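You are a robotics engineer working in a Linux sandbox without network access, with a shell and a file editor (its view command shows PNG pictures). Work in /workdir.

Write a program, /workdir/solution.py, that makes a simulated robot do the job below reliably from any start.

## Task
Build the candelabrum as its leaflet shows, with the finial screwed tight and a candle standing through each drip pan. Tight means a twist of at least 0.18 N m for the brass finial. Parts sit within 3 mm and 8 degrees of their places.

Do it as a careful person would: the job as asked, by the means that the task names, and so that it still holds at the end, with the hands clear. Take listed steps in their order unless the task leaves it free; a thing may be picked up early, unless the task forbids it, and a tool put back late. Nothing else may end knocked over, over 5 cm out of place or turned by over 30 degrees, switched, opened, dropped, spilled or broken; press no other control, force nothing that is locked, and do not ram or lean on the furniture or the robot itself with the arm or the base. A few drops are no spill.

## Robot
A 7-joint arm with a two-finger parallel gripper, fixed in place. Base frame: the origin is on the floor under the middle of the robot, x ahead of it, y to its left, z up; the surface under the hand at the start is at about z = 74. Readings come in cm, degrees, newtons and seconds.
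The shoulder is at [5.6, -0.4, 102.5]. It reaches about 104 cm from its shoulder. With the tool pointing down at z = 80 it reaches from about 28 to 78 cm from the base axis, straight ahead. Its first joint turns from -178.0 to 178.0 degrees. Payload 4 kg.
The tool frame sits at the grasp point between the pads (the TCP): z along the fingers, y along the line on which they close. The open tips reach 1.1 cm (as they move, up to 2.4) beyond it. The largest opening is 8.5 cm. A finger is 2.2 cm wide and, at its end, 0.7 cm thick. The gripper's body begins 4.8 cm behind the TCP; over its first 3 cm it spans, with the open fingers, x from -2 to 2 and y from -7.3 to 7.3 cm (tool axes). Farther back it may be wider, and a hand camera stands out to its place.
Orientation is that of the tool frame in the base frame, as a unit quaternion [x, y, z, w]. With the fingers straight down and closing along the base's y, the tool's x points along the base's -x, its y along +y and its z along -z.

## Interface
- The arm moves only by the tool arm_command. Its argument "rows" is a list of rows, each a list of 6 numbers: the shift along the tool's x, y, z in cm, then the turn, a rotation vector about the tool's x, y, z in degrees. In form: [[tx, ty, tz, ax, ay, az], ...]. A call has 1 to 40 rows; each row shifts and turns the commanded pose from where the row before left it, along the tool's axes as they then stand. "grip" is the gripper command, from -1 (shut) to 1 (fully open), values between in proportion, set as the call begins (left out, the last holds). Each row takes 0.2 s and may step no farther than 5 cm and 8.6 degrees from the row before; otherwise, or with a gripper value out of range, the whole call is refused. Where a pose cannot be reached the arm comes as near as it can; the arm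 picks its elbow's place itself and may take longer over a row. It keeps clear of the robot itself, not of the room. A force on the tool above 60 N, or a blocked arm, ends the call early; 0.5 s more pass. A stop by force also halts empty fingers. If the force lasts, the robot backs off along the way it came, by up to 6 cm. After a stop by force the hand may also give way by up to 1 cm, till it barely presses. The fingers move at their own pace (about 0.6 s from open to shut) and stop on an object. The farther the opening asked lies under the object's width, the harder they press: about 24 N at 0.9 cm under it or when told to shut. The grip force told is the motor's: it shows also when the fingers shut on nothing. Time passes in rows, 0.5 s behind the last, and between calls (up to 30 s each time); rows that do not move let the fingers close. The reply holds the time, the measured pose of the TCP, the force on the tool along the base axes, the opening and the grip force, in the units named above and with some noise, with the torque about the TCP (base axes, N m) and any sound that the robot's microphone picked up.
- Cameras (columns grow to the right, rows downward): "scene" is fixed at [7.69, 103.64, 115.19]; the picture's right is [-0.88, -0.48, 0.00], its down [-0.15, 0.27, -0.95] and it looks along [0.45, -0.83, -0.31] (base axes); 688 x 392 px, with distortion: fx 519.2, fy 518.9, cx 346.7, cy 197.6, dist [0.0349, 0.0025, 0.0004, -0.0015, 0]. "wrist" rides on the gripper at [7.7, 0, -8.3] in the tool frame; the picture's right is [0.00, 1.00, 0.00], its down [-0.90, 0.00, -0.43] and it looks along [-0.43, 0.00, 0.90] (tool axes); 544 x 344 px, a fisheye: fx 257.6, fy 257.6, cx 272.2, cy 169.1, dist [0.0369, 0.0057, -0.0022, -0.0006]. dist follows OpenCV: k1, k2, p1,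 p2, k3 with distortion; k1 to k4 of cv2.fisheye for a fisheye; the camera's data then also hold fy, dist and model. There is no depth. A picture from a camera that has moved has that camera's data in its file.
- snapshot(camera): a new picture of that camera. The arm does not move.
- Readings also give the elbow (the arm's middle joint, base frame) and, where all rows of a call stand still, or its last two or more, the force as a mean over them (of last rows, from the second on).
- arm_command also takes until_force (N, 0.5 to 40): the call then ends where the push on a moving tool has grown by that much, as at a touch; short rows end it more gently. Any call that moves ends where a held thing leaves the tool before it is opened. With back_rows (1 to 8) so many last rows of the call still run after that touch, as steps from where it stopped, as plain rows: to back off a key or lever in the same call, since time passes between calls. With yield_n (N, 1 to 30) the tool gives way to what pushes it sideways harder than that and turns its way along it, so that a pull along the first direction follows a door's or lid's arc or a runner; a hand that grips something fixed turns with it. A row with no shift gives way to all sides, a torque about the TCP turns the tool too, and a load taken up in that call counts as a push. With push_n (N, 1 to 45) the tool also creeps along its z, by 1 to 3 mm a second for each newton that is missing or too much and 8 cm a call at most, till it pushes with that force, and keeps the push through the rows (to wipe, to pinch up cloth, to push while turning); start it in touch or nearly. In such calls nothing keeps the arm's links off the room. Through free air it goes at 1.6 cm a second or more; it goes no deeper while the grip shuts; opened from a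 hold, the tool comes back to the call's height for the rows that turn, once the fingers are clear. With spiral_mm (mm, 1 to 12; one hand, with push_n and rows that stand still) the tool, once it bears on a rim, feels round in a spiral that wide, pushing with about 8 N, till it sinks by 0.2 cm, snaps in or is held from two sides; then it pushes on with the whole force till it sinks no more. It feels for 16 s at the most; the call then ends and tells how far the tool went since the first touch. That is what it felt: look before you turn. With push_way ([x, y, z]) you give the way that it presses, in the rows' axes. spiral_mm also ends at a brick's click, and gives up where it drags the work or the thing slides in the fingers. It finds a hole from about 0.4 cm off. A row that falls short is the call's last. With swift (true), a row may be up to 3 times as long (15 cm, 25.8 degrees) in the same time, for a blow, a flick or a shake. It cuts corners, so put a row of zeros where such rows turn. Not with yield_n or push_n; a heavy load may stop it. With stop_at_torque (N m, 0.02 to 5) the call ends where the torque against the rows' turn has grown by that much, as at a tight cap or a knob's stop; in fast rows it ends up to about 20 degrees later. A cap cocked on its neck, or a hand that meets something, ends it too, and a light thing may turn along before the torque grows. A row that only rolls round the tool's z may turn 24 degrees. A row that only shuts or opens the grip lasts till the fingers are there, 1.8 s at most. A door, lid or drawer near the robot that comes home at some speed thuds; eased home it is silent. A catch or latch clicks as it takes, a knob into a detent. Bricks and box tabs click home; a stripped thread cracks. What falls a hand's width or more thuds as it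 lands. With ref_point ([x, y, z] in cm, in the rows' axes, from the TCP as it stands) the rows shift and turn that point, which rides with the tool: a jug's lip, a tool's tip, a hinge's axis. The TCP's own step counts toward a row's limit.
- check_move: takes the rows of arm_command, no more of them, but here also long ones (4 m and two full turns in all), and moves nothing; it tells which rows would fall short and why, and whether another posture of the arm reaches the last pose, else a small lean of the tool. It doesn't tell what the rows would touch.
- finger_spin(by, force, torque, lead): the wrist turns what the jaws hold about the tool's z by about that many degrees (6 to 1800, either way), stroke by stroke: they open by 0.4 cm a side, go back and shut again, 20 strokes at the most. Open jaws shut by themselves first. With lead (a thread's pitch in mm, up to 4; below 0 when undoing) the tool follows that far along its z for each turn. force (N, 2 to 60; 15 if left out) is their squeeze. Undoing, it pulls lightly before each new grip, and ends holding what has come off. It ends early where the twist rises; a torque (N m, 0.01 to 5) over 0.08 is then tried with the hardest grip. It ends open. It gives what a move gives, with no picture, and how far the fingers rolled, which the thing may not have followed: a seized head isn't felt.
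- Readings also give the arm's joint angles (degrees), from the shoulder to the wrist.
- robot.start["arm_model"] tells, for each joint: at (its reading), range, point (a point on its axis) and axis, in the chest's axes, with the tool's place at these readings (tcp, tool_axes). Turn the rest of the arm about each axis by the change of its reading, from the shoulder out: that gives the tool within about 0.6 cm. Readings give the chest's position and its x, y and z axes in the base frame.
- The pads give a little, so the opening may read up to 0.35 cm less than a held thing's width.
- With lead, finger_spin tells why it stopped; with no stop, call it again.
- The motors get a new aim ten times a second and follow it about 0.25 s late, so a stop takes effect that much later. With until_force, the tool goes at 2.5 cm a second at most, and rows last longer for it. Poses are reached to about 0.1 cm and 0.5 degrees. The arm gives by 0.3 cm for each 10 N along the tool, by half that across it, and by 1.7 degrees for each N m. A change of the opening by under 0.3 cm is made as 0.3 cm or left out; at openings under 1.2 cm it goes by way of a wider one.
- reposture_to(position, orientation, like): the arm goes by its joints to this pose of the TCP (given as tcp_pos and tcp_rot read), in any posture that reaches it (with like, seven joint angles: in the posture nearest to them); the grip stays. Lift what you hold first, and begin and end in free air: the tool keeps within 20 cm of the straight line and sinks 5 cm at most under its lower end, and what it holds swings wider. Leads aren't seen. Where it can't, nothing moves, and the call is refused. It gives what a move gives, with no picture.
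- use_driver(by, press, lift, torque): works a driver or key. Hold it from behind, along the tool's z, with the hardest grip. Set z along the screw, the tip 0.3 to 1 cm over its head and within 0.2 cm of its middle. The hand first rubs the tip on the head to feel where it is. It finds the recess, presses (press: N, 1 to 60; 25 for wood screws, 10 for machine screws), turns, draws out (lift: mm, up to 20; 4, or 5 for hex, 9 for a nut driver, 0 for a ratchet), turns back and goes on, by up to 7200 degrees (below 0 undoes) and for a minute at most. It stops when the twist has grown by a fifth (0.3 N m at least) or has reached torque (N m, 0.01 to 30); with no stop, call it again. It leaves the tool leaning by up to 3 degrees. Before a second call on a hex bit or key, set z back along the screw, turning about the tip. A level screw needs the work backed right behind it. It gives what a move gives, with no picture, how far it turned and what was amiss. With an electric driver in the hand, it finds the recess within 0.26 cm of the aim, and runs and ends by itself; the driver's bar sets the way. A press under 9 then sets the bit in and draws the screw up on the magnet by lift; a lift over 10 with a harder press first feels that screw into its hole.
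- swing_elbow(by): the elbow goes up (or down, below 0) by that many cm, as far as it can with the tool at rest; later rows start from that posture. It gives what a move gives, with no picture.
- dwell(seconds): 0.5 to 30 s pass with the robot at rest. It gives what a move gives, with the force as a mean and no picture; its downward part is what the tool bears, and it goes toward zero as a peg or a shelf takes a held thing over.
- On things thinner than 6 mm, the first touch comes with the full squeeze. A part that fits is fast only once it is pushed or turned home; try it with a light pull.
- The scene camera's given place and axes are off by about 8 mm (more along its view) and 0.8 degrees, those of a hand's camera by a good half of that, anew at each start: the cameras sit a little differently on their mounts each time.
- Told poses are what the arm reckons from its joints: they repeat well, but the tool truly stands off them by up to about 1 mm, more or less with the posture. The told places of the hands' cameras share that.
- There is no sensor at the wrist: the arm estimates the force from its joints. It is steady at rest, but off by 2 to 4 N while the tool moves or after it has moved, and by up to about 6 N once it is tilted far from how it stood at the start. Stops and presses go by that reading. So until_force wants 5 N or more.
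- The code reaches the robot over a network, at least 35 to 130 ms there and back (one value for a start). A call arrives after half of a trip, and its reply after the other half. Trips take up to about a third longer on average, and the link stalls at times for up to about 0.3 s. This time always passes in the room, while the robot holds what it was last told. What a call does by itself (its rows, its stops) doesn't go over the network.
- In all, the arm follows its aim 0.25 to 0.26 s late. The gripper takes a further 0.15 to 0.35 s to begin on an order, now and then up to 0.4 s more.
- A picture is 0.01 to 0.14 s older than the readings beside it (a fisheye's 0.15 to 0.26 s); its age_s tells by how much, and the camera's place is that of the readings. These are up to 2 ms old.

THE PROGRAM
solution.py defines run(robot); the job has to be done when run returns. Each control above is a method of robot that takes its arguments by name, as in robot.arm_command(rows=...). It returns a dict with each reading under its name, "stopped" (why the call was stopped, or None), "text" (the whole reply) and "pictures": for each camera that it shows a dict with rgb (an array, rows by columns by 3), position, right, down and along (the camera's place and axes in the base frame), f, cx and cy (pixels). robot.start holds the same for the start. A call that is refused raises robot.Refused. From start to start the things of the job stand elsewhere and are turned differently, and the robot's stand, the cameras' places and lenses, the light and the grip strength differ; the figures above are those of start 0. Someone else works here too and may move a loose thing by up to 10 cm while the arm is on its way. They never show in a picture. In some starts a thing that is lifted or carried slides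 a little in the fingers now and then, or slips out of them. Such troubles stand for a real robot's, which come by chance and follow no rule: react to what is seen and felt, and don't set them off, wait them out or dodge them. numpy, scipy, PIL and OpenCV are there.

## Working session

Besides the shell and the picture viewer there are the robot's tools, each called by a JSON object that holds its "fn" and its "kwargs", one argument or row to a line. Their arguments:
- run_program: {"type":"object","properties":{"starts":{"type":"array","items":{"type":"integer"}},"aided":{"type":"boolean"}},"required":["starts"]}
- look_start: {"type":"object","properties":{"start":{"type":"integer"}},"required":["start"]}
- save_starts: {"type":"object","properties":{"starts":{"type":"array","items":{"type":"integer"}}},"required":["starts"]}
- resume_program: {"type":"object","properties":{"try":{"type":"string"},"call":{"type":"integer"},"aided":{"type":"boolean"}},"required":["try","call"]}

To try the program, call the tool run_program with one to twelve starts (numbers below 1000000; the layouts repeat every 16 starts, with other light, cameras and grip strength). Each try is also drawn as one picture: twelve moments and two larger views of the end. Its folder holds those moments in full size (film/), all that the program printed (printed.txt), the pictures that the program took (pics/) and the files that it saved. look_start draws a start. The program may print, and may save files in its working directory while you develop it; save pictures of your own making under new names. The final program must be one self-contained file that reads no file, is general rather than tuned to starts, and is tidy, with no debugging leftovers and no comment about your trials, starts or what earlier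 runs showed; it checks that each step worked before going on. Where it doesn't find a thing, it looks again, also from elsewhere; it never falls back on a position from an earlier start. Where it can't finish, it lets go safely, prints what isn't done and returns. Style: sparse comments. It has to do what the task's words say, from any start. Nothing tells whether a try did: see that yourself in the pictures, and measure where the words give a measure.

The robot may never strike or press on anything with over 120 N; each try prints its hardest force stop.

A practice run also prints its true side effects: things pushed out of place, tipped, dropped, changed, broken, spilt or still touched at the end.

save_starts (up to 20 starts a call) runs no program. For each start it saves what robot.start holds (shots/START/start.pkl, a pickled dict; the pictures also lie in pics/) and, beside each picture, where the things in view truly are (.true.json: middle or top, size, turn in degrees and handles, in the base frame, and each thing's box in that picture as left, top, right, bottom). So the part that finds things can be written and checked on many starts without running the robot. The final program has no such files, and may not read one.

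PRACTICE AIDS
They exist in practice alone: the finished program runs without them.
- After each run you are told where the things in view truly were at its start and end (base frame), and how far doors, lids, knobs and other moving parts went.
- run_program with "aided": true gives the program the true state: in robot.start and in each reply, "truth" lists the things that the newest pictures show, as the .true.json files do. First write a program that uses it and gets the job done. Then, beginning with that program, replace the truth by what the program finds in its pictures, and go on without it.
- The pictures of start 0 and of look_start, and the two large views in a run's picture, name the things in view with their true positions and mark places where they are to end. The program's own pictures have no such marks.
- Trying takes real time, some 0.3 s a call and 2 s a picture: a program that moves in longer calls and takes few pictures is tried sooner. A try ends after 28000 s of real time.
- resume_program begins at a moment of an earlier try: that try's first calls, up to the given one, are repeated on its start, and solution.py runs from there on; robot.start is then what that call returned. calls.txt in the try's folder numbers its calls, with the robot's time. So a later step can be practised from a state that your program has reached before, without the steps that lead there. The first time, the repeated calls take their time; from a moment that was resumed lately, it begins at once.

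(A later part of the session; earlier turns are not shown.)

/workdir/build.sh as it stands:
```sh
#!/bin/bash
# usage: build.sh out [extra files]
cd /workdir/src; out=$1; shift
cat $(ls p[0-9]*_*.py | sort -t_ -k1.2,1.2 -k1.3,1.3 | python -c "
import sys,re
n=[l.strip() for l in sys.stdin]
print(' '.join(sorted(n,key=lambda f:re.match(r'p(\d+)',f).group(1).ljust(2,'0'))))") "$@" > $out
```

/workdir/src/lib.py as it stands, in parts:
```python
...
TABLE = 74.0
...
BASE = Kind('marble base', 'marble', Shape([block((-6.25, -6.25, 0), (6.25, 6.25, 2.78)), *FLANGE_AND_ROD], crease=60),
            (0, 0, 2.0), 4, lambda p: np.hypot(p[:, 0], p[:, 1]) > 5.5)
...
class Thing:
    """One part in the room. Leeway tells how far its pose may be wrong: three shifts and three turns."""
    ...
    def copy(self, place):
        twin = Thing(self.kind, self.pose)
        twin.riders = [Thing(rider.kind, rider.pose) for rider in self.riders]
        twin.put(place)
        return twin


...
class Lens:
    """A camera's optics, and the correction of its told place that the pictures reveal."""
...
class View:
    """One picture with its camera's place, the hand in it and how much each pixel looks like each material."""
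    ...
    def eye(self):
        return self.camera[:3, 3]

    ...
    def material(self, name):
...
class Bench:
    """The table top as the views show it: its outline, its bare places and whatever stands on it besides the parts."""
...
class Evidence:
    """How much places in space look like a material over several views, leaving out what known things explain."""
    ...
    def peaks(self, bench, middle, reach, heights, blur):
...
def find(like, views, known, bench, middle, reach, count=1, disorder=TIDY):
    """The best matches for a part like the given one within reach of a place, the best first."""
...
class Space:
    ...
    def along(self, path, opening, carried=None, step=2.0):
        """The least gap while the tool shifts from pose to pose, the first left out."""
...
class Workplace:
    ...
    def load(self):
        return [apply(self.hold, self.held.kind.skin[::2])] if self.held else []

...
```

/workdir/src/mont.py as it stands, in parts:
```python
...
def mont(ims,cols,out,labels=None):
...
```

```bash
cd /workdir; cat src/p3_vision.py
```

```text
# ---------------------------------------------------------------- pictures

CAMERA = pose((7.7, 0, -8.3), np.column_stack([(0, 1, 0), (-0.9026, 0, -0.4305), (-0.4305, 0, 0.9026)]))


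def ramp(values, low, high):
    return np.clip((values - low) / (high - low), 0, 1).astype(np.float32)


def sample(image, pixels):
    grid = np.asarray(pixels, np.float32).reshape(-1, 2)
    rows = -(-max(len(grid), 1) // 1024)
    padded = np.zeros((rows * 1024, 2), np.float32)
    padded[:len(grid)] = grid
    values = cv2.remap(image, padded.reshape(rows, 1024, 2), None, cv2.INTER_LINEAR, borderMode=cv2.BORDER_REPLICATE)
    return values.reshape(rows * 1024, -1)[:len(grid)].reshape(pixels.shape[:-1] + image.shape[2:])


class Lens:
    """A camera's optics, and the correction of its told place that the pictures reveal."""

    def __init__(self, picture):
        self.focal = np.array([picture['f'], picture['fy']], float)
        self.centre = np.array([picture['cx'], picture['cy']], float)
        self.dist = np.array(picture['dist'], float)
        self.fisheye = picture['model'] == 'fisheye'
        self.size = np.array(picture['rgb'].shape[1::-1])
        self.error = np.eye(4)
        self.masks = {}
        grid = np.dstack(np.meshgrid(*map(np.arange, self.size))).reshape(-1, 1, 2).astype(float)
        matrix = np.array([[self.focal[0], 0, self.centre[0]], [0, self.focal[1], self.centre[1]], [0, 0, 1]])
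        flat = (cv2.fisheye if self.fisheye else cv2).undistortPoints(grid, matrix, self.dist)[:, 0]
        self.rays = unit(np.c_[flat, np.ones(len(flat))]).reshape(self.size[1], self.size[0], 3).astype(np.float32)

    def project(self, points):
        xy, z = points[..., :2], points[..., 2:]
        if self.fisheye:
            radius = np.linalg.norm(xy, axis=-1, keepdims=True) + 1e-9
            theta = np.minimum(np.arctan2(radius, z), 1.5)
            flat = xy / radius * theta * np.polyval([*self.dist[::-1], 1], theta ** 2)
        else:
            k1, k2, p1, p2 = self.dist[:4]
            flat = xy / np.maximum(z, 1e-3)
            square_radius = (flat ** 2).sum(-1, keepdims=True)
            flat = flat * (1 + k1 * square_radius + k2 * square_radius ** 2 + 2 * flat @ [[p2], [p1]])
            flat += square_radius * [p2, p1]
        return flat * self.focal + self.centre

    def hand_mask(self, opening):
        """The pixels that show the fingers or lie outside the lens's circle."""
        key = round(opening, 1)
        if key not in self.masks:
            grid = np.dstack(np.meshgrid(*map(np.arange, self.size)))[::2, ::2]
            mount = CAMERA @ self.error
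            rays = self.rays[::2, ::2] @ mount[:3, :3].T
            mask = ~self.covers(grid, -1) | [np.isfinite(finger_screen(key).depth(mount[:3, 3], row)) for row in rays]
            self.masks[key] = cv2.resize(mask.astype(np.uint8), tuple(map(int, self.size)), interpolation=cv2.INTER_NEAREST)
        return self.masks[key]

    def covers(self, pixels, margin=3):
        within = ((pixels > margin) & (pixels < self.size - 1 - margin)).all(-1)
        if self.fisheye:
            within &= np.linalg.norm(pixels - self.centre, axis=-1) < 1.06 * self.focal[0] - margin
        return within


class View:
    """One picture with its camera's place, the hand in it and how much each pixel looks like each material."""

    def __init__(self, picture, lens, opening, wood=None):
        self.lens = lens
        axes = np.column_stack([picture['right'], picture['down'], picture['along']])
        self.told = pose(picture['position'], Rotation.from_matrix(axes).as_matrix())
        self.tool = self.told @ inverse(CAMERA)
        self.opening = opening
        self.rgb = np.asarray(picture['rgb'])
        self.wood = self.wood_tint() if wood is None else wood
        self.load = None
        self.maps = {}

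    @property
    def camera(self):
        return self.told @ self.lens.error

    @property
    def eye(self):
        return self.camera[:3, 3]

    def moved_to(self, tool):
        other = copy.copy(self)
        other.tool, other.told = tool, tool @ CAMERA
        return other

    def project(self, points):
        return self.lens.project(apply(inverse(self.camera), points))

    def rays(self, pixels):
        return unit(sample(self.lens.rays, np.asarray(pixels)) @ self.camera[:3, :3].T)

    def onto(self, pixels, height):
        rays = self.rays(pixels)
        return self.eye + rays * (height - self.eye[2]) / np.minimum(rays[..., 2:], -1e-3)

    def shows(self, thing):
        return self.lens.covers(self.project(apply(thing.pose, thing.kind.landmarks)), 8).mean() > 0.15

    def cover(self, things, grow=0):
        """The pixels that the things, or the hand for None, take up."""
        mask = np.zeros(self.rgb.shape[:2], np.uint8)
        for thing in [*things, self.load] if None in things and self.load else things:
            if thing is None:
                mask |= self.lens.hand_mask(self.opening)
            elif self.lens.covers(self.project(apply(thing.pose, thing.kind.hull)), -40).any():
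                corners = apply(thing.pose, thing.shape.corners)
                front = ((self.eye - corners[:, 0]) * (thing.shape.normals @ thing.pose[:3, :3].T)).sum(1) > 0
                for triangle in np.int32(np.round(self.project(corners[front]) * 8)):
                    cv2.fillConvexPoly(mask, triangle, 1, shift=3)
        return cv2.dilate(mask, cv2.getStructuringElement(cv2.MORPH_ELLIPSE, (2 * grow + 1,) * 2)) > 0

    def tints(self):
        logs = np.log(cv2.GaussianBlur(self.rgb.astype(np.float32), (0, 0), 0.7) + 6)
        return logs[..., 0] - logs[..., 1], logs[..., 1] - logs[..., 2], logs[..., 1]

    def overexposed(self):
        """The pixels whose red is cut off, so that they look less red than they are."""
        return cv2.blur(self.rgb[..., 0], (3, 3)) > 249

    def wood_tint(self):
        """The table's tint under this light: that of the commonest bright, warm colour."""
        red, yellow, light = self.tints()
        usable = ~self.overexposed()
        colours = np.dstack([red, yellow])[usable & (light > np.median(light[usable]))]
        tint = np.array([0.28, 0.45])
        for window in ((0.3, 0.25), (0.18, 0.22), (0.12, 0.2)):
            likely = colours[(np.abs(colours - tint) < window).all(1)]
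            tint = np.median(likely, axis=0) if len(likely) else tint
        return tint

    @staticmethod
    def table_light(red, yellow, light):
        return np.percentile(np.r_[light[(np.abs(red) < 0.1) & (np.abs(yellow) < 0.15)], 4.0], 75)

    def material(self, name):
        if name not in self.maps:
            red, yellow, light = self.tints()
            red, yellow = red - self.wood[0], yellow - self.wood[1]
            red[self.overexposed() & (np.abs(yellow) < 0.15) & (red < 0)] = 0
            lit = ramp(light, 2.9, 3.4)
            self.maps[name] = np.uint8(255 * {
                'brass': lambda: ramp(yellow - 0.25 * np.maximum(red, 0), 0.08, 0.4),
                'gleaming brass': lambda: np.maximum(self.material('brass'), ramp(light, 5.44, 5.52)),
                'wax': lambda: ramp(yellow - 0.25 * np.maximum(red, 0), 0.08, 0.4),
                'blue': lambda: ramp(-yellow - 0.5 * red, 0.35, 0.9),
                'glass': lambda: ramp(-red, 0.08, 0.3) * ramp(yellow, -0.9, -0.65) * lit,
                'marble': lambda: ramp(-yellow - red, 0.15, 0.55) * ramp(yellow, -0.9, -0.65) * lit,
                'teak': lambda: ramp(red - 0.45 * yellow, 0.04, 0.11) * ramp(-np.abs(yellow - 0.05), -0.45, -0.28),
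                'wood': lambda: ramp(-np.abs(red - 0.02), -0.14, -0.08) * ramp(-np.abs(yellow - 0.04), -0.24, -0.14)
                * ramp(light - self.table_light(red, yellow, light), -0.75, -0.55) * ramp(0.45 * yellow - red, -0.12, -0.08),
            }[name]())
        return self.maps[name].astype(np.float32) / 255

    def hidden(self, points, things, slack=0.06, hand=True):
        """Which points lie behind the hand or any of the things."""
        screens = [(thing.shape, thing.pose) for thing in things]
        if hand:
            screens.append((finger_screen(round(self.opening, 1)), self.tool))
        hidden = np.zeros(len(points), bool)
        for shape, place in screens:
            back = inverse(place)
            eye = apply(back, self.eye)
            rays = apply(back, points) - eye
            hidden |= shape.depth(eye, rays) < 1 - slack / np.linalg.norm(rays, axis=1)
        return hidden


# ---------------------------------------------------------------- fitting models to edges

class Edges:
    """The picture edges nearest to a thing's outline in one view."""

    def __init__(self, thing, view, others, reach):
        eye = apply(inverse(thing.pose), view.eye)
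        scale = view.lens.focal[0] / np.linalg.norm(thing.shape.middle - eye)
        spacing = max(3.0 / scale, thing.shape.radius / 30)
        local, along, outward, rim = thing.shape.outline(eye, spacing)
        along, outward = along @ thing.pose[:3, :3].T, outward @ thing.pose[:3, :3].T
        points = apply(thing.pose, local)
        pixels = view.project(points)
        across = unit((view.project(points + 0.01 * along) - pixels)[:, ::-1] * [1, -1])
        across *= np.sign(((view.project(points + 0.01 * outward) - pixels) * across).sum(1) + 1e-12)[:, None]
        keep = ~view.hidden(points + 0.02 * outward, [thing], hand=False)
        self.whole = keep.sum()
        keep &= view.lens.covers(pixels, reach + 3)
        aside = unit(np.cross(along, points - view.eye)) * 2.0 / scale
        others = [*others, view.load] if view.load and view.load is not thing else others
        for side in (aside, -aside):
            keep[keep] = ~view.hidden(points[keep] + side[keep], others, 0.25)
        self.thing, self.view = thing, view
        self.local, self.pixels, self.across, self.rim = local[keep], pixels[keep], across[keep], rim[keep]
        self.search(reach)

    def search(self, reach):
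        steps = np.arange(-reach - 2, reach + 2.01, 0.5)
        lines = self.pixels[:, None] + self.across[:, None] * steps[:, None]
        sideways = self.across[:, None, ::-1] * [1, -1]
        rgb = self.view.rgb.astype(np.float32)
        colours = sum(sample(rgb, lines + k * sideways) for k in (-1, 0, 1)) / 3
        slope = np.linalg.norm(colours[:, 4:] - colours[:, :-4], axis=2)[:, 1:-1]
        slope /= np.sqrt(colours.mean((1, 2)) + 20)[:, None]
        likeness = sample(self.view.material(self.thing.kind.sheen), lines)
        drop = (likeness[:, :-6] - likeness[:, 6:]) * self.rim[:, None]
        offsets = steps[3:-3]
        peak = (slope[:, 1:-1] >= slope[:, :-2]) & (slope[:, 1:-1] > slope[:, 2:])
        merit = np.minimum(slope / 4, 1) ** 0.7 * np.clip(1 + 2.5 * drop, 0.3, None) * np.exp(-0.5 * (offsets / reach) ** 2)
        best = np.argmax(merit[:, 1:-1] * peak, axis=1) + 1
        rows = np.arange(len(best))
        before, top, after = (slope[rows, best + k] for k in (-1, 0, 1))
        offset = offsets[best] + 0.25 * np.clip((before - after) / np.minimum(before - 2 * top + after, -1e-6), -1, 1)
        self.target = self.pixels + self.across * offset[:, None]
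        self.weight = ramp(top, 0.6, 2.5) * peak[rows, best - 1]
        self.contrast = drop[:, len(offsets) // 2]

    def residuals(self):
        return ((self.target - self.view.project(apply(self.thing.pose, self.local))) * self.across).sum(1)

    def slopes(self, pivot):
        """How the residuals fall with a small move of the thing, and with one of the camera."""
        camera = self.view.camera
        points = apply(self.thing.pose, self.local)
        seen = apply(inverse(camera), points)
        project = self.view.lens.project
        gain = np.column_stack([((project(seen + step) - project(seen)) * self.across).sum(1) for step in 1e-3 * np.eye(3)]) * 1e3
        world = gain @ camera[:3, :3].T
        degree = np.pi / 180
        return np.c_[world, np.cross(points - pivot, world) * degree], -np.c_[gain, np.cross(seen, gain) * degree]


def tukey(residuals, limit):
    return np.clip(1 - (residuals / limit) ** 2, 0, 1) ** 2


def fit(things, views, others=(), reaches=(6, 4, 2.5, 2), calibrate=None):
    """Moves the things, as far as their leeway allows, till their outlines lie on the edges in the views."""
    count = 6 * len(things) + 6
    begun = [(thing.pose.copy(), thing.pivot) for thing in things]
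    everything = list(dict.fromkeys(member for thing in (*things, *others) for member in thing.group))
    for reach in reaches:
        found = [(k, Edges(member, view, [other for other in everything if other is not member], reach))
                 for k, thing in enumerate(things) for member in thing.group for view in views if view.shows(member)]
        found = [(k, edges) for k, edges in found if len(edges.local) > 5]
        for _ in range(3):
            normal, pull = np.eye(count) * 1e-6, np.zeros(count)
            for k, edges in found:
                residuals = edges.residuals()
                own, camera = edges.slopes(things[k].pivot)
                weight = edges.weight * tukey(residuals, 0.3 + 0.7 * reach) / (1 + len(residuals) / 100)
                slopes = np.c_[own, camera * (edges.view.lens is calibrate)]
                slots = np.r_[6 * k:6 * k + 6, count - 6:count]
                normal[np.ix_(slots, slots)] += slopes.T @ (slopes * weight[:, None])
                pull[slots] += slopes.T @ (weight * residuals)
            for k, (thing, (start, pivot)) in enumerate(zip(things, begun)):
                frame = np.kron(np.eye(2), thing.leeway_axes)
                stiffness = frame @ np.diag(1 / np.square(thing.leeway)) @ frame.T
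                normal[6 * k:6 * k + 6, 6 * k:6 * k + 6] += stiffness
                pull[6 * k:6 * k + 6] -= stiffness @ np.r_[thing.pivot - pivot, rotation_between(start, thing.pose)]
            if calibrate:
                stiffness = 1 / np.square([0.5, 0.5, 1.0, 0.6, 0.6, 0.6])
                normal[-6:, -6:] += np.diag(stiffness)
                pull[-6:] -= stiffness * np.r_[calibrate.error[:3, 3], rotation_between(np.eye(4), calibrate.error)]
            step = np.linalg.solve(normal, pull).reshape(-1, 6)
            for thing, move in zip(things, step):
                thing.put(pose(move[:3]) @ spun(thing.pose, move[3:], thing.pivot))
            if calibrate:
                calibrate.error = calibrate.error @ pose(step[-1, :3]) @ turn(*step[-1, 3:])
    for k, thing in enumerate(things):
        thing.matches = [edges for j, edges in found if j == k]
    return [agreement(thing.matches) for thing in things]


def agreement(matches):
    """The share of the outline that lies on an edge."""
    total = sum(len(edges.local) for edges in matches)
    return sum((np.minimum(2 * edges.weight, 1) * tukey(edges.residuals(), 2.0)).sum() for edges in matches) / (total + 10)
```

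```bash
cd /workdir; cat src/p6_room.py; cat src/dev.py | head -60; cat src/mont.py
```

```text
# ---------------------------------------------------------------- getting about

def pitched(way, pitch):
    """The axes of a tool that points down and by so many degrees along a level way."""
    return axes_from(way * np.sin(np.radians(pitch)) - UP * np.cos(np.radians(pitch)), way)


class Workplace:
    """What is known of the bench and the things on it, and how to get about and look."""

    def __init__(self, robot):
        self.hand = Hand(robot)
        self.arm = self.hand.kinematics
        self.bench = Bench.unknown()
        self.base = Thing(BASE)
        self.view = self.held = self.hold = self.grasped = self.handle = None
        self.things, self.way_out, self.shunned = [], [], []
        scene = robot.start['pictures']['scene']
        eye, along = np.array(scene['position']), np.array(scene['along'])
        self.middle = eye + along * (TABLE + 8 - eye[2]) / min(along[2], -0.1)

    def members(self, *without):
        return [member for thing in self.things for member in thing.group if member not in without]

    def planner(self, *without, besides=(), notes=None):
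        things = [*self.members(*without), *besides]
        tops = [apply(thing.pose, thing.kind.hull)[:, 2].max() for thing in things]
        ceiling = max([ROD_TOP, *tops]) + 2.5
        return Planner(self.arm, Space(self.bench, things), ceiling, {} if notes is None else notes, self.shunned)

    @property
    def load(self):
        return [apply(self.hold, self.held.kind.skin[::2])] if self.held else []

    def look(self):
        view = self.view = self.hand.look()
        if self.held:
            self.held.pose = view.tool @ self.hold
            view.load = Thing(self.held.kind, self.held.pose)
        return view

    def go(self, target, pace=2.5, **options):
        stopped = self.hand.move(target, pace, **options)
        if stopped:
            raise Trouble(f'the hand was stopped on its way: {stopped}')

    def route(self, planner, end, lift, stride):
        """Joint angles to pass so that the tool follows an arc over everything, or None if that is not clear."""
        arm, start, opening, load = self.arm, self.hand.joints, self.hand.opening, self.load
        a, b = (arm.tool_at(joints)[:3, 3] - arm.shoulder for joints in (start, end))
        swept = (bearing(b) - bearing(a) + 180) % 360 - 180
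        count = int(np.abs(end - start).max() / stride) + 1 + (lift > 0)
        way = [start]
        for t in np.arange(1, count) / count:
            out, up = (1 - t) * np.array([np.hypot(*a[:2]), a[2]]) + t * np.array([np.hypot(*b[:2]), b[2]])
            place = arm.shoulder + heading(bearing(a) + t * swept) * out + UP * (up + lift)
            joints = start + t * (end - start)
            for _ in range(3):
                joints = arm.bend(joints, place)
                place = place + UP * max(planner.ceiling + lift - lowest(arm.tool_at(joints), opening, load), 0)
            way.append(joints)
        way.append(end)
        return way[1:] if all(planner.clear(*leg, opening, load) for leg in zip(way, way[1:])) else None

    def withdraw(self):
        while self.way_out:
            self.go(self.way_out.pop(0), 1.0)

    def rise(self, planner):
        self.withdraw()
        high = planner.above(self.hand.tool, self.hand.opening, self.load)
        if gap(high, self.hand.tool)[0] > 0.5:
            self.go(high)

    def travel(self, stations):
        """Rises over everything and goes to the first station, in a posture that suits the others too."""
        planner = self.planner()
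        self.rise(planner)
        for posture in itertools.islice(planner.postures(stations, self.hand.joints), 4):
            for end in self.arm.refine([posture], stations[0]):
                ways = (self.route(planner, end, *style) for style in ((0, 80), (2, 50), (6, 35), (12, 25), (20, 18)))
                way = next(filter(None, ways), [])
                try:
                    stopped = next(filter(None, map(self.hand.swing, way)), None)
                except Refusal:
                    continue
                if stopped:
                    raise Trouble(f'the arm was stopped on its way: {stopped}')
                if way:
                    return
        raise Refusal('there is no clear way to a pose')

    def lookout(self, turned, out, height, pitch):
        way = heading(bearing(self.middle - self.arm.shoulder) + turned)
        return pose(self.arm.shoulder * [1, 1, 0] + way * out + UP * (TABLE + height), pitched(way, pitch))

    def view_from(self, tools):
        views = []
        for tool in tools:
            try:
                self.travel([tool])
            except Refusal:
                continue
            views.append(self.look())
        return views

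    def views_of(self, point, sides=(-70, 0, 70)):
        """Close views of a place from several sides."""
        planner, tools = self.planner(), []
        opening, load = self.hand.opening, self.load
        way = bearing(point - self.arm.shoulder)
        for side in sides:
            options = []
            for pitch, swing, extra in itertools.product((0, 12, 24, 36, 48, 60), (0, -15, 15, -30, 30), (0, 8)):
                aside = heading(way + side * 0.5 + swing)
                frame = pose(axes=pitched(aside, pitch)) @ turn(z=-side * 0.5)
                ray = frame[:3, :3] @ CAMERA[:3, :3] @ (0, -0.1, 1)
                rise = planner.ceiling + 0.5 + extra - lowest(frame, opening, load) + apply(frame, CAMERA[:3, 3])[2] - point[2]
                tool = pose(point + ray * rise / ray[2] - apply(frame, CAMERA[:3, 3])) @ frame
                options.append((abs(swing) / 15 + abs(pitch - 12 - abs(side) / 3) / 20 + extra / 5, tool))
            costs = self.arm.postures([tool for _, tool in options])[1].min(1) + [cost for cost, _ in options]
            ranked = (options[k][1] for k in np.argsort(costs) if np.isfinite(costs[k]))
            tools += itertools.islice((tool for tool in ranked if planner.space.hand(tool, opening) > 2.5), 1)
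        backwards = bool(tools) and gap(tools[-1], self.hand.tool)[1] < gap(tools[0], self.hand.tool)[1]
        return self.view_from(sorted(tools, key=lambda tool: gap(tool, tools[0])[1], reverse=backwards))

    def sweep(self, offset=0):
        inner = [self.lookout(turned + offset, 40, 32, 15) for turned in (-52, -26, 0, 26, 52)]
        outer = [self.lookout(turned + offset, 62, 33, 35) for turned in (42, 21, 0, -21, -42)]
        order = 1 if np.cross(self.middle - self.arm.shoulder, self.hand.tool[:3, 3] - self.arm.shoulder)[2] < 0 else -1
        return self.view_from(inner[::order] + outer[::order])
import sys,pickle,time; sys.path.insert(0,'/workdir/src')
from lib import *
from mont import mont
np.set_printoptions(precision=2,suppress=True,linewidth=160)
def overlay(view,things,scale=3,crop=None,others=()):
    im=cv2.resize(view.rgb[:,:,::-1],None,fx=scale,fy=scale,interpolation=cv2.INTER_CUBIC); im=np.uint8(255*(im/255.)**.8)
    allp=[]; things=[m for t in things for m in t.group]
    for t in things:
        e=Edges(t,view,[o for o in [*things,*others] if o is not t],2); r=e.residuals(); allp.append(e.pixels)
        for p,w,x in zip(e.pixels,e.weight,r):
            cv2.circle(im,tuple(np.int32(((p+.5)*scale-.5)*16)),int(7*scale),(0,255,0) if abs(x)<.8 and w>0 else (0,0,255),-1,cv2.LINE_AA,4)
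    if crop:
        p=allp[0]
        if len(p)==0: return np.zeros((crop,crop,3),np.uint8)
        c=(p.min(0)+p.max(0))/2*scale; r=int((p.max(0)-p.min(0)).max()*scale/2)+12
        im=cv2.resize(cv2.getRectSubPix(im,(2*r,2*r),tuple(map(float,c))),(crop,crop),interpolation=cv2.INTER_AREA)
    return im
import cv2,numpy as np,sys,pickle
def mont(ims,cols,out,labels=None):
    h=max(i.shape[0] for i in ims); w=max(i.shape[1] for i in ims)
    rows=(len(ims)+cols-1)//cols; M=np.zeros((rows*h,cols*w,3),np.uint8)
    for k,i in enumerate(ims):
        i=np.ascontiguousarray(i).copy()
        if i.ndim==2: i=cv2.cvtColor(i,cv2.COLOR_GRAY2BGR)
        cv2.putText(i,str(labels[k] if labels else k),(3,16),0,0.55,(0,255,255),1)
        M[k//cols*h:k//cols*h+i.shape[0],k%cols*w:k%cols*w+i.shape[1]]=i
    cv2.imwrite(out,M)
```

```bash
cd /workdir/src; ../build.sh lib.py; cat > t27.py <<'EOF'
import sys,glob,re,json,time,os; sys.path.insert(0,'/workdir/src')
from dev import *
def picture(f):
    p=json.load(open(f[:-4]+'.json')); p['rgb']=cv2.imread(f)[:,:,::-1].copy(); return p
def run_views(run,sl):
    fs=sorted(glob.glob(f'/workdir/runs/{run}/pics/*_wrist.png'),key=lambda f:int(os.path.basename(f).split('_')[0]))[1:][sl]
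    ps=[picture(f) for f in fs]; lens=Lens(ps[0]); return [View(p,lens,8.5) for p in ps],fs
def middle_of(run):
    s=json.load(open(f'/workdir/runs/{run}/pics/000_scene.json')); eye,along=np.array(s['position']),np.array(s['along'])
    return eye+along*(TABLE+8-eye[2])/min(along[2],-0.1)
if __name__=='__main__':
    run='027_start69'
    views,fs=run_views(run,slice(0,16)); print([os.path.basename(f)[:3] for f in fs])
    wood=np.median([v.wood for v in views[:10]],axis=0); print(wood,[v.wood for v in views])
    for v in views: v.wood=wood
    mid=middle_of(run); print(mid)
    bench=Bench(views[:10],mid); print(bench.outline)
    ev=Evidence(views[:10],'marble',[]); print(ev.peaks(bench,mid,50,[2.5],4.0))
    for g in find(Thing(BASE),views[:10],[],bench,mid,50): print(g.centre,g.quality)
    mont([v.rgb[:,:,::-1] for v in views],4,'/workdir/v/a.png')
    mont([np.uint8(255*v.material('marble')) for v in views],4,'/workdir/v/b.png')
EOF
python t27.py; grep -n "BASE =" -A6 p2_parts.py; grep -n "class Kind" -A45 p2_parts.py
```

```text
['005', '008', '012', '015', '019', '022', '026', '029', '033', '036', '043', '046', '057', '061', '069', '077']
[0.24 0.36] [array([0.24, 0.38], dtype=float32), array([0.23, 0.36], dtype=float32), array([0.24, 0.36], dtype=float32), array([0.24, 0.36], dtype=float32), array([0.24, 0.35], dtype=float32), array([0.26, 0.36], dtype=float32), array([0.24, 0.37], dtype=float32), array([0.23, 0.35], dtype=float32), array([0.23, 0.35], dtype=float32), array([0.24, 0.37], dtype=float32), array([0.23, 0.34], dtype=float32), array([0.24, 0.36], dtype=float32), array([0.23, 0.34], dtype=float32), array([0.23, 0.35], dtype=float32), array([0.24, 0.36], dtype=float32), array([0.23, 0.35], dtype=float32)]
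[ 56.6  -34.35  82.  ]
[[  19.6  -114.35]
 [ 100.6  -114.35]
 [ 100.6    25.65]
 [  19.6    25.65]]
[[ 87.6  -23.35  76.5 ]
 [ 88.6  -43.35  76.5 ]
 [ 52.6  -59.35  76.5 ]]
[ 90.58 -25.31  76.  ] 0.12376659507217284
[ 92.13 -37.51  76.  ] 0.08746318433600547
55:BASE = Kind('marble base', 'marble', Shape([block((-6.25, -6.25, 0), (6.25, 6.25, 2.78)), *FLANGE_AND_ROD], crease=60),
56-            (0, 0, 2.0), 4, lambda p: np.hypot(p[:, 0], p[:, 1]) > 5.5)
57-STEM = Kind('stem', 'blue', bead_shape(
58-    [(1.75, 0), (1.7, 0.1), (1.2, 1.13), (2.46, 3.4), (2.46, 4.95), (1.56, 6.13), (1.37, 6.6)], 0.6), (0, 0, 3.9))
59-HUB = Kind('hub', 'brass', Shape(
60-    [lathe([(2.9, 0), (2.9, 3.2)], 48)],
61-    [(square(*heading(a)[:2] * SOCKET, 3.2, 0.42), UP) for a in (0, 90, 180, 270)]
19:class Kind:
20-    """A sort of part, modelled upright. Fold is its symmetry about its axis, 0 for round; rests are the tilts it can lie at."""
21-
22-    def __init__(self, name, material, shape, anchor, fold=0, painted=None):
23-        self.name, self.material, self.shape, self.fold = name, material, shape, fold
24-        self.anchor, self.sheen = np.array(anchor, float), material.replace('brass', 'gleaming brass')
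25-        self.skin = shape.skin(0.45 if shape.radius < 8 else 0.7)
26-        self.probes = spread(self.skin if painted is None else self.skin[painted(self.skin)], 64)
27-        self.landmarks = spread(self.skin, 24)
28-        self.hull = shape.vertices[ConvexHull(shape.vertices).vertices]
29-        volumes = np.linalg.det(shape.corners)
30-        self.balance = volumes @ shape.corners.sum(1) / 4 / volumes.sum()
31-        tilts = np.arange(-1, 182)
32-        ups = np.c_[-np.sin(np.radians(tilts)), np.zeros(len(tilts)), np.cos(np.radians(tilts))]
33-        height = ((self.balance - self.hull) @ ups.T).max(0)
34-        self.rests = tilts[1:-1][(height == ndimage.minimum_filter1d(height, 9))[1:-1]]
35-
36-
37-def arm_shape():
38-    bends = [(0.4, 0.66), (1.3, 1.0), (2.3, 0.7), (3.3, -0.07), (4.3, -0.98), (5.3, -1.44), (6.3, -1.49), (7.25, -1.11),
39-             (7.97, -0.28), (8.15, 0.7)]
40-    path = CubicSpline(np.linspace(0, 1, 10), [(x, 0, z) for x, z in bends])
41-    return Shape([lathe([(0.26, -PEG), (0.4, 0.25 - PEG), (0.4, 0.01)], 4),
42-                  block((-0.55, -0.55, 0), (0.55, 0.55, 1.4)),
43-                  pipe(path(np.linspace(0, 1, 22)), 0.435),
44-                  lathe([(0.75, 0.55), (1.44, 1.16), (1.44, 3.8), (1.21, 3.8), (1.21, 1.6)], at=shift(CUP))], crease=60)
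45-
46-
47-def bead_shape(profile, bore, crease=30):
48-    return Shape([lathe(profile)], [(circle(0, 0, profile[-1][1], bore), UP), (circle(0, 0, 0, bore), -UP)], crease)
49-
50-
51-FLANGE_AND_ROD = [lathe([(4.17, 2.78), (4.17, 3.1), (2.63, 3.23), (1.85, 4.3)], 40),
52-                  lathe([(0.41, 4.3), (0.41, 17.2), (0.24, 17.83)], 4),
53-                  lathe([(0.3, 17.83), (0.3, 19.29), (0.19, 19.4)], 12)]
54-COLUMN = Kind('column', 'brass', Shape(FLANGE_AND_ROD), (0, 0, 4.0), 4)
55-BASE = Kind('marble base', 'marble', Shape([block((-6.25, -6.25, 0), (6.25, 6.25, 2.78)), *FLANGE_AND_ROD], crease=60),
56-            (0, 0, 2.0), 4, lambda p: np.hypot(p[:, 0], p[:, 1]) > 5.5)
57-STEM = Kind('stem', 'blue', bead_shape(
58-    [(1.75, 0), (1.7, 0.1), (1.2, 1.13), (2.46, 3.4), (2.46, 4.95), (1.56, 6.13), (1.37, 6.6)], 0.6), (0, 0, 3.9))
59-HUB = Kind('hub', 'brass', Shape(
60-    [lathe([(2.9, 0), (2.9, 3.2)], 48)],
61-    [(square(*heading(a)[:2] * SOCKET, 3.2, 0.42), UP) for a in (0, 90, 180, 270)]
62-    + [(square(0, 0, 3.2, 0.42), UP), (square(0, 0, 0, 0.42), -UP)]), (0, 0, 1.6), 4)
63-ARM = Kind('arm', 'brass', arm_shape(), (CUP, 0, 2.3), 1)
64-CROWN = Kind('crown', 'blue', bead_shape([(1.15, 0), (1.15, 1.75), (2.56, 2.2), (2.56, 3.05), (1.0, 4)], 0.58), (0, 0, 2.6))
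```

View /workdir/v/a.png

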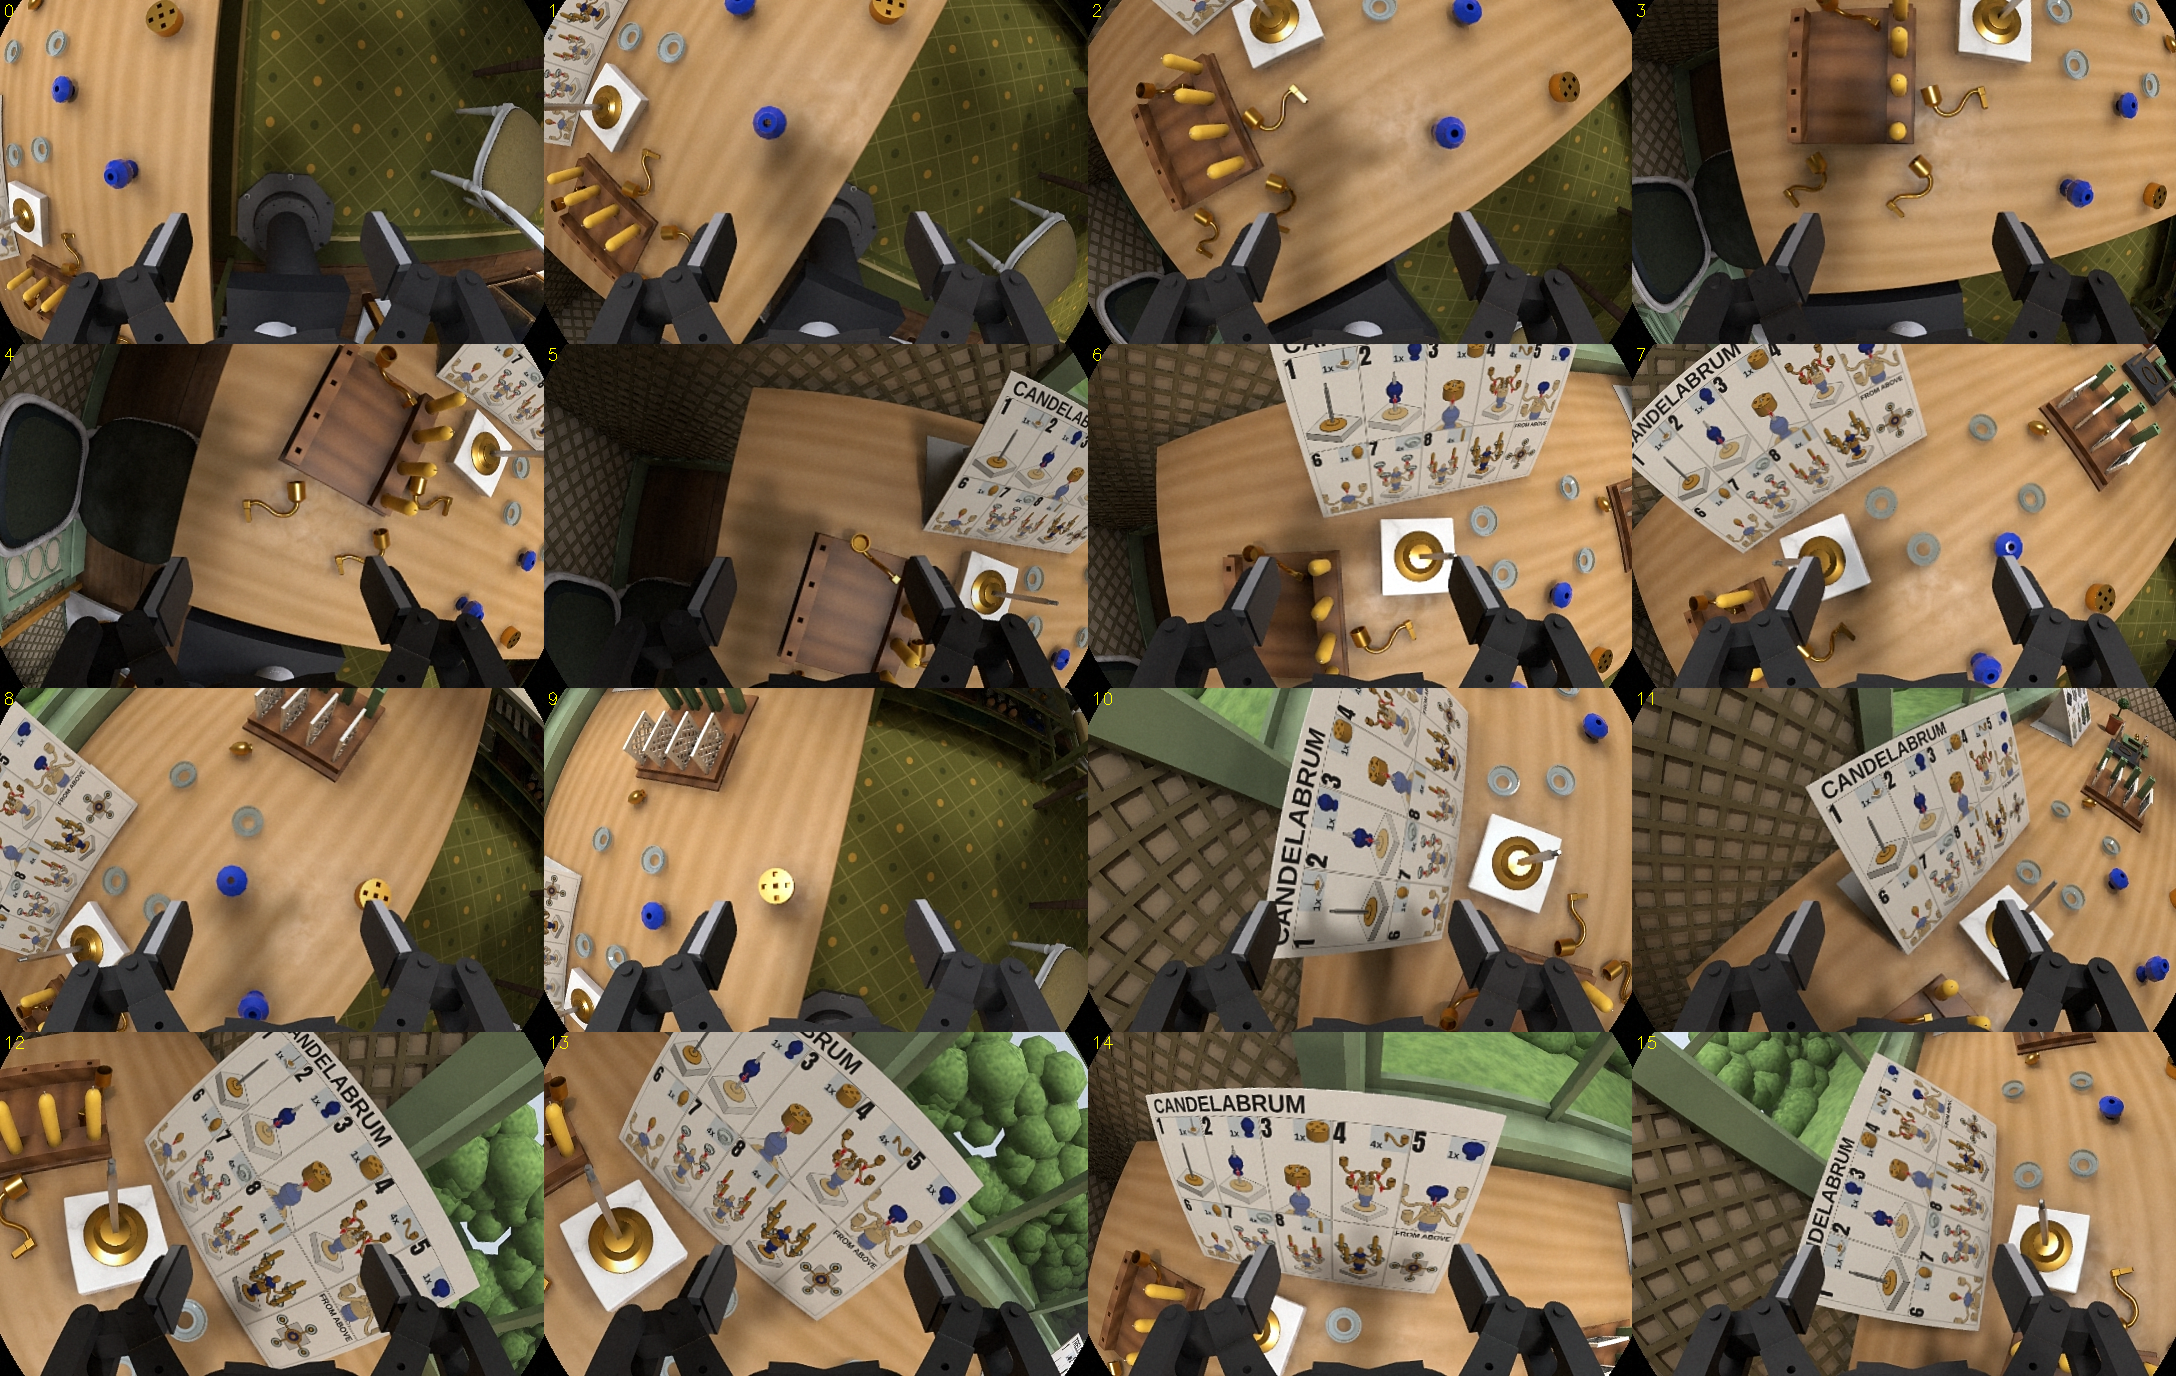

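View /workdir/v/b.png

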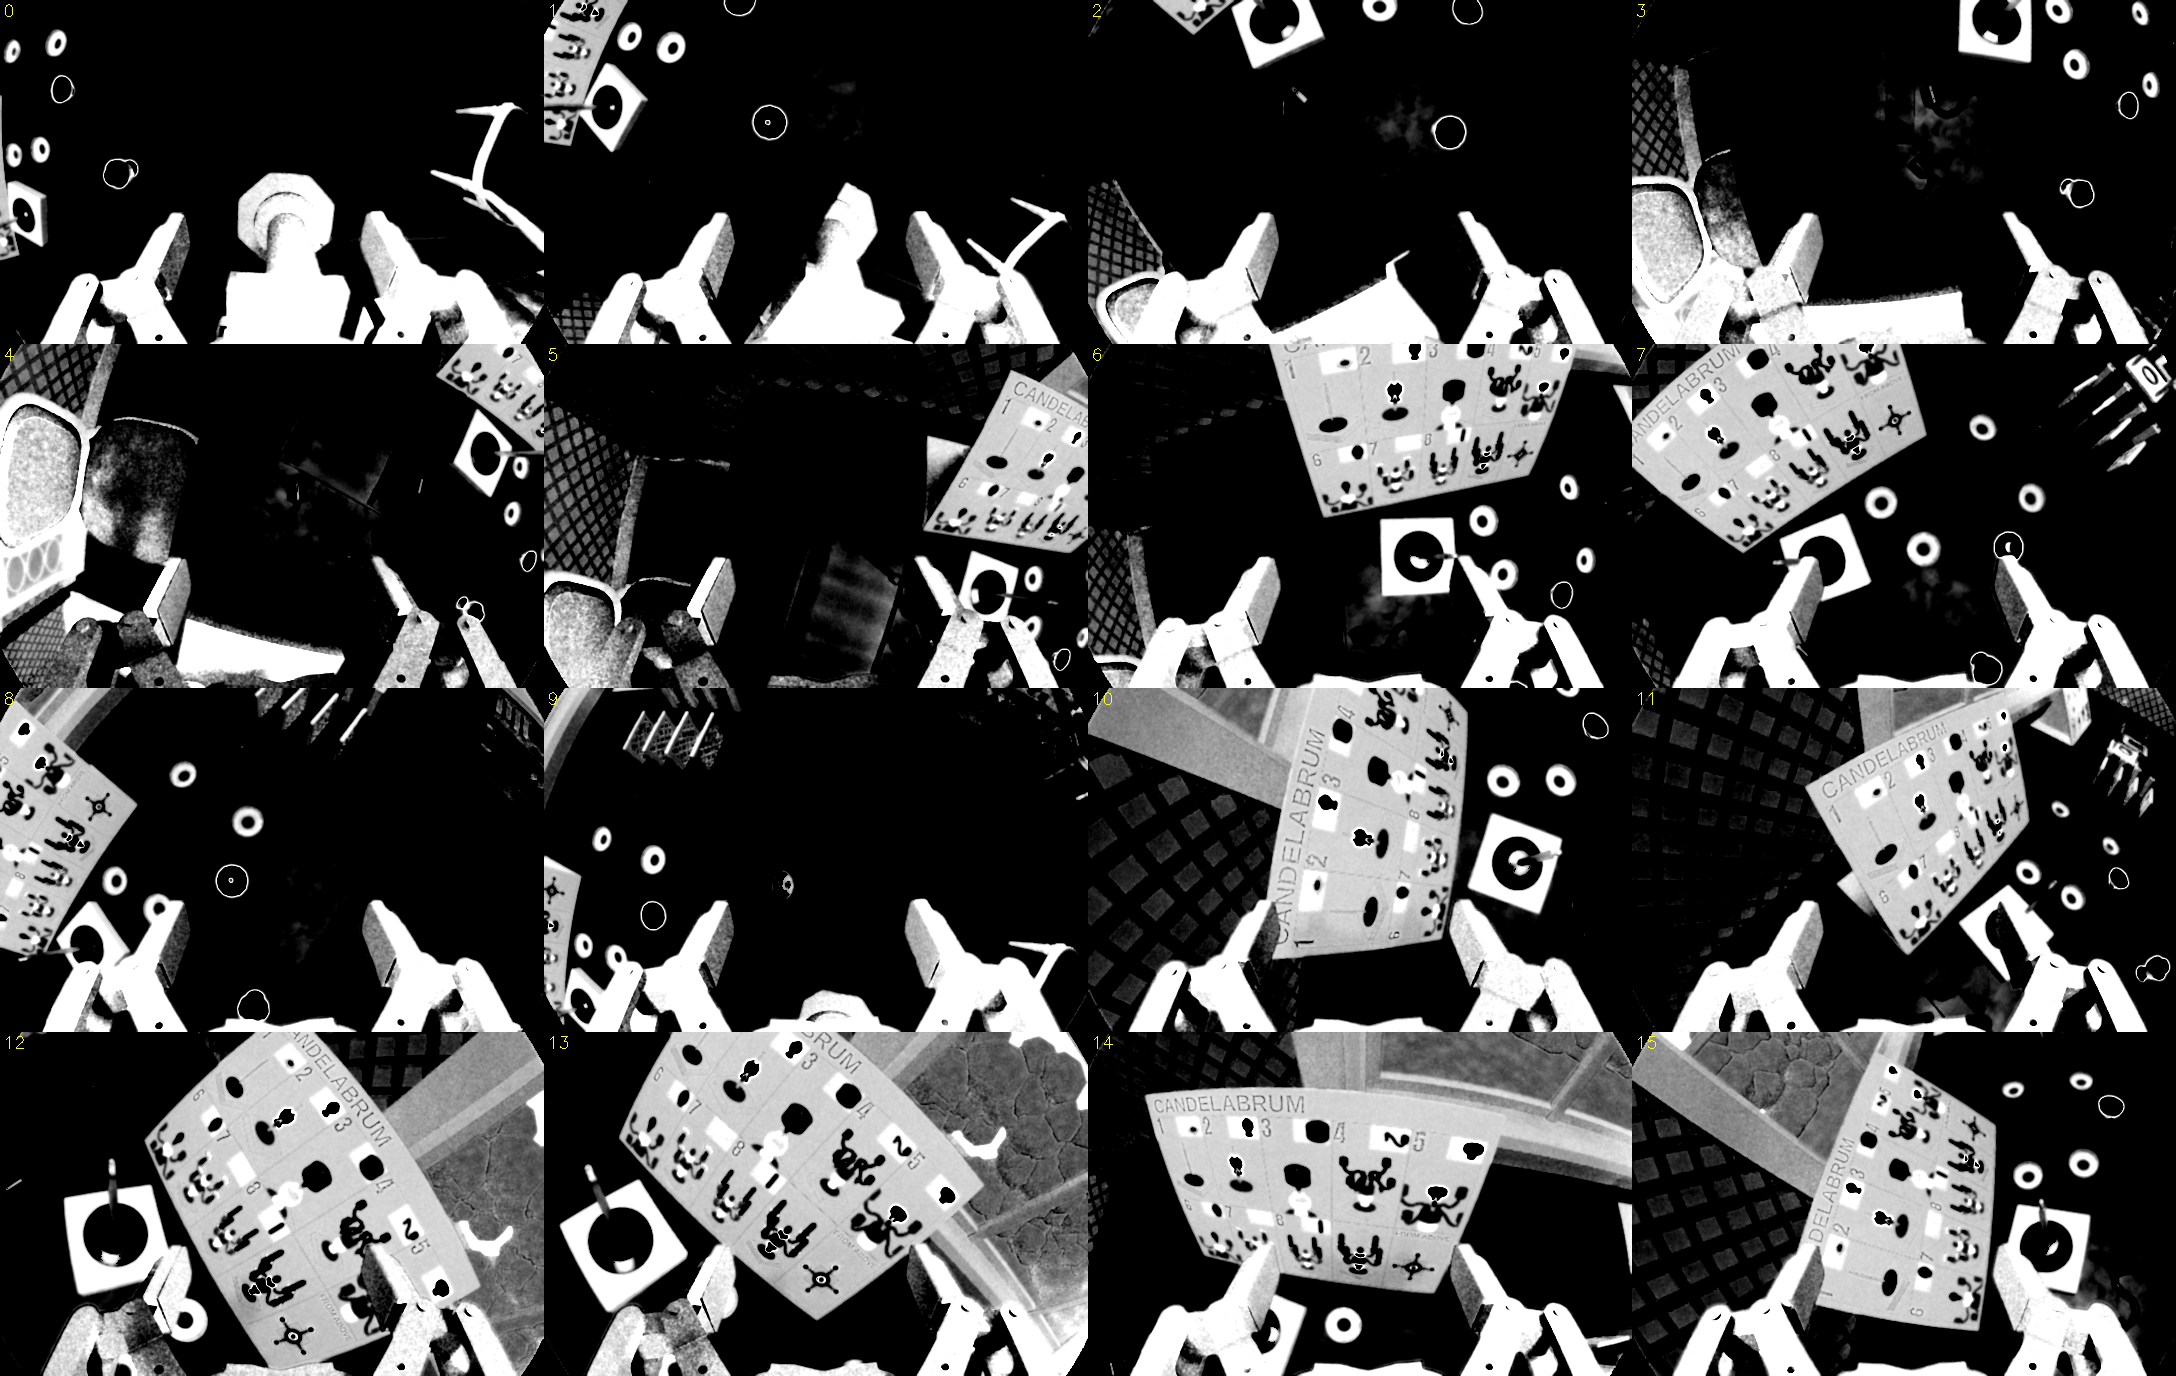

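```bash
cd /workdir/src; ls ../runs | sed 's/_start.*//' | sort | uniq -c | tr '\n' ' '; ls ../runs | tail -60 | tr '\n' ' '; ls ../shots | tr '\n' ' '; cat hooks.py | head -40
```

```text
      1 002       1 003       1 004       4 005       4 006       1 007       8 008       8 009       1 010       2 011       2 012       1 013       8 014       8 015       1 016       1 017       1 018       8 019       8 020       8 021       1 022       1 023       1 024       8 025       8 026       8 027 015_start2 015_start3 015_start4 015_start5 015_start7 015_start8 016_start5 017_start7 018_start5 019_start16 019_start22 019_start25 019_start26 019_start27 019_start28 019_start29 019_start31 020_start17 020_start18 020_start19 020_start20 020_start21 020_start24 020_start41 020_start44 021_start23 021_start30 021_start32 021_start38 021_start42 021_start43 021_start45 021_start47 022_start42 023_start42 024_start42 025_start48 025_start49 025_start50 025_start51 025_start52 025_start53 025_start54 025_start55 026_start56 026_start57 026_start58 026_start59 026_start60 026_start61 026_start62 026_start63 027_start64 027_start65 027_start66 027_start67 027_start68 027_start69 027_start70 027_start71 0 1 10 11 12 13 14 15 2 3 4 5 6 7 8 9 

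# ================================================================ DEV HOOKS
import pickle, time, copyreg, traceback, sys
np.set_printoptions(precision=2, suppress=True, linewidth=200)
KINDS = {k.name: k for k in (BASE, STEM, HUB, ARM, CROWN, FINIAL, PAN, CANDLE, RACK)}
DEV = dict(calls=0, views=[], log=None, robot=None, nview=0)
def log(*a):
    if DEV['log'] is None: DEV['log'] = open('log.txt', 'w', buffering=1)
    print('[%d|%.0f]' % (DEV['calls'], time.process_time()), *a, file=DEV['log'])
class _P(pickle.Pickler):
    def persistent_id(self, o):
        if isinstance(o, Kind): return ('kind', o.name)
        if isinstance(o, Shape):
            for k in KINDS.values():
                if k.shape is o: return ('shape', k.name)
        if isinstance(o, Spy): return ('robot', '')
        if isinstance(o, Handle): return ('handle', next((k.name, h.index(o)) for k, h in HANDLES.items() if o in h))
        if isinstance(o, Edges): return ('none', '')
        if isinstance(o, View) and self.light: return ('view', o.path) if hasattr(o, 'path') else ('none', '')
        if type(o).__name__ in CLASSES and isinstance(o, type): return None
        if isinstance(o, type) and o.__name__ in CLASSES: return ('class', o.__name__)
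CLASSES = ('Job', 'Workplace', 'Hand', 'Thing', 'Lens', 'View', 'Bench', 'Kinematics', 'Goal', 'Plan', 'Stock', 'Foresight', 'Handling')
class _U(pickle.Unpickler):
    def persistent_load(self, p):
        return {'kind': lambda: KINDS[p[1]], 'shape': lambda: KINDS[p[1]].shape, 'robot': lambda: DEV['robot'], 'none': lambda: None, 'view': lambda: undump(p[1])[0], 'handle': lambda: HANDLES[KINDS[p[1][0]]][p[1][1]], 'class': lambda: globals()[p[1]]}[p[0]]()
def dump(o, name, light=True):
    with open(name, 'wb') as f:
        p = _P(f); p.light = light; p.dump(o)
def undump(name):
    o = _U(open(name, 'rb')).load()
    if isinstance(o, tuple) and type(o[0]).__name__ == 'Job': o[0].__dict__.setdefault('shunned', [])
    if type(o).__name__ == 'Job': o.__dict__.setdefault('shunned', [])
    return o
def _lens_state(self):
    return {k: v for k, v in self.__dict__.items() if k not in ('rays', 'masks')}
def _lens_set(self, s):
    self.__init__(dict(f=s['focal'][0], fy=s['focal'][1], cx=s['centre'][0], cy=s['centre'][1], dist=s['dist'], model='fisheye' if s['fisheye'] else '', rgb=np.zeros(tuple(s['size'][::-1]) + (1,), np.uint8)))
    self.error = s['error']
Lens.__getstate__, Lens.__setstate__ = _lens_state, _lens_set
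```

{"fn": "save_starts", "kwargs": {
  "starts": [64,65,66,67,68,69,70,71]
}}

```text
shots/64: start.pkl, pics/000_scene.true.json, pics/000_wrist.true.json
shots/65: start.pkl, pics/000_scene.true.json, pics/000_wrist.true.json
shots/66: start.pkl, pics/000_scene.true.json, pics/000_wrist.true.json
shots/67: start.pkl, pics/000_scene.true.json, pics/000_wrist.true.json
shots/68: start.pkl, pics/000_scene.true.json, pics/000_wrist.true.json
shots/69: start.pkl, pics/000_scene.true.json, pics/000_wrist.true.json
shots/70: start.pkl, pics/000_scene.true.json, pics/000_wrist.true.json
shots/71: start.pkl, pics/000_scene.true.json, pics/000_wrist.true.json
```

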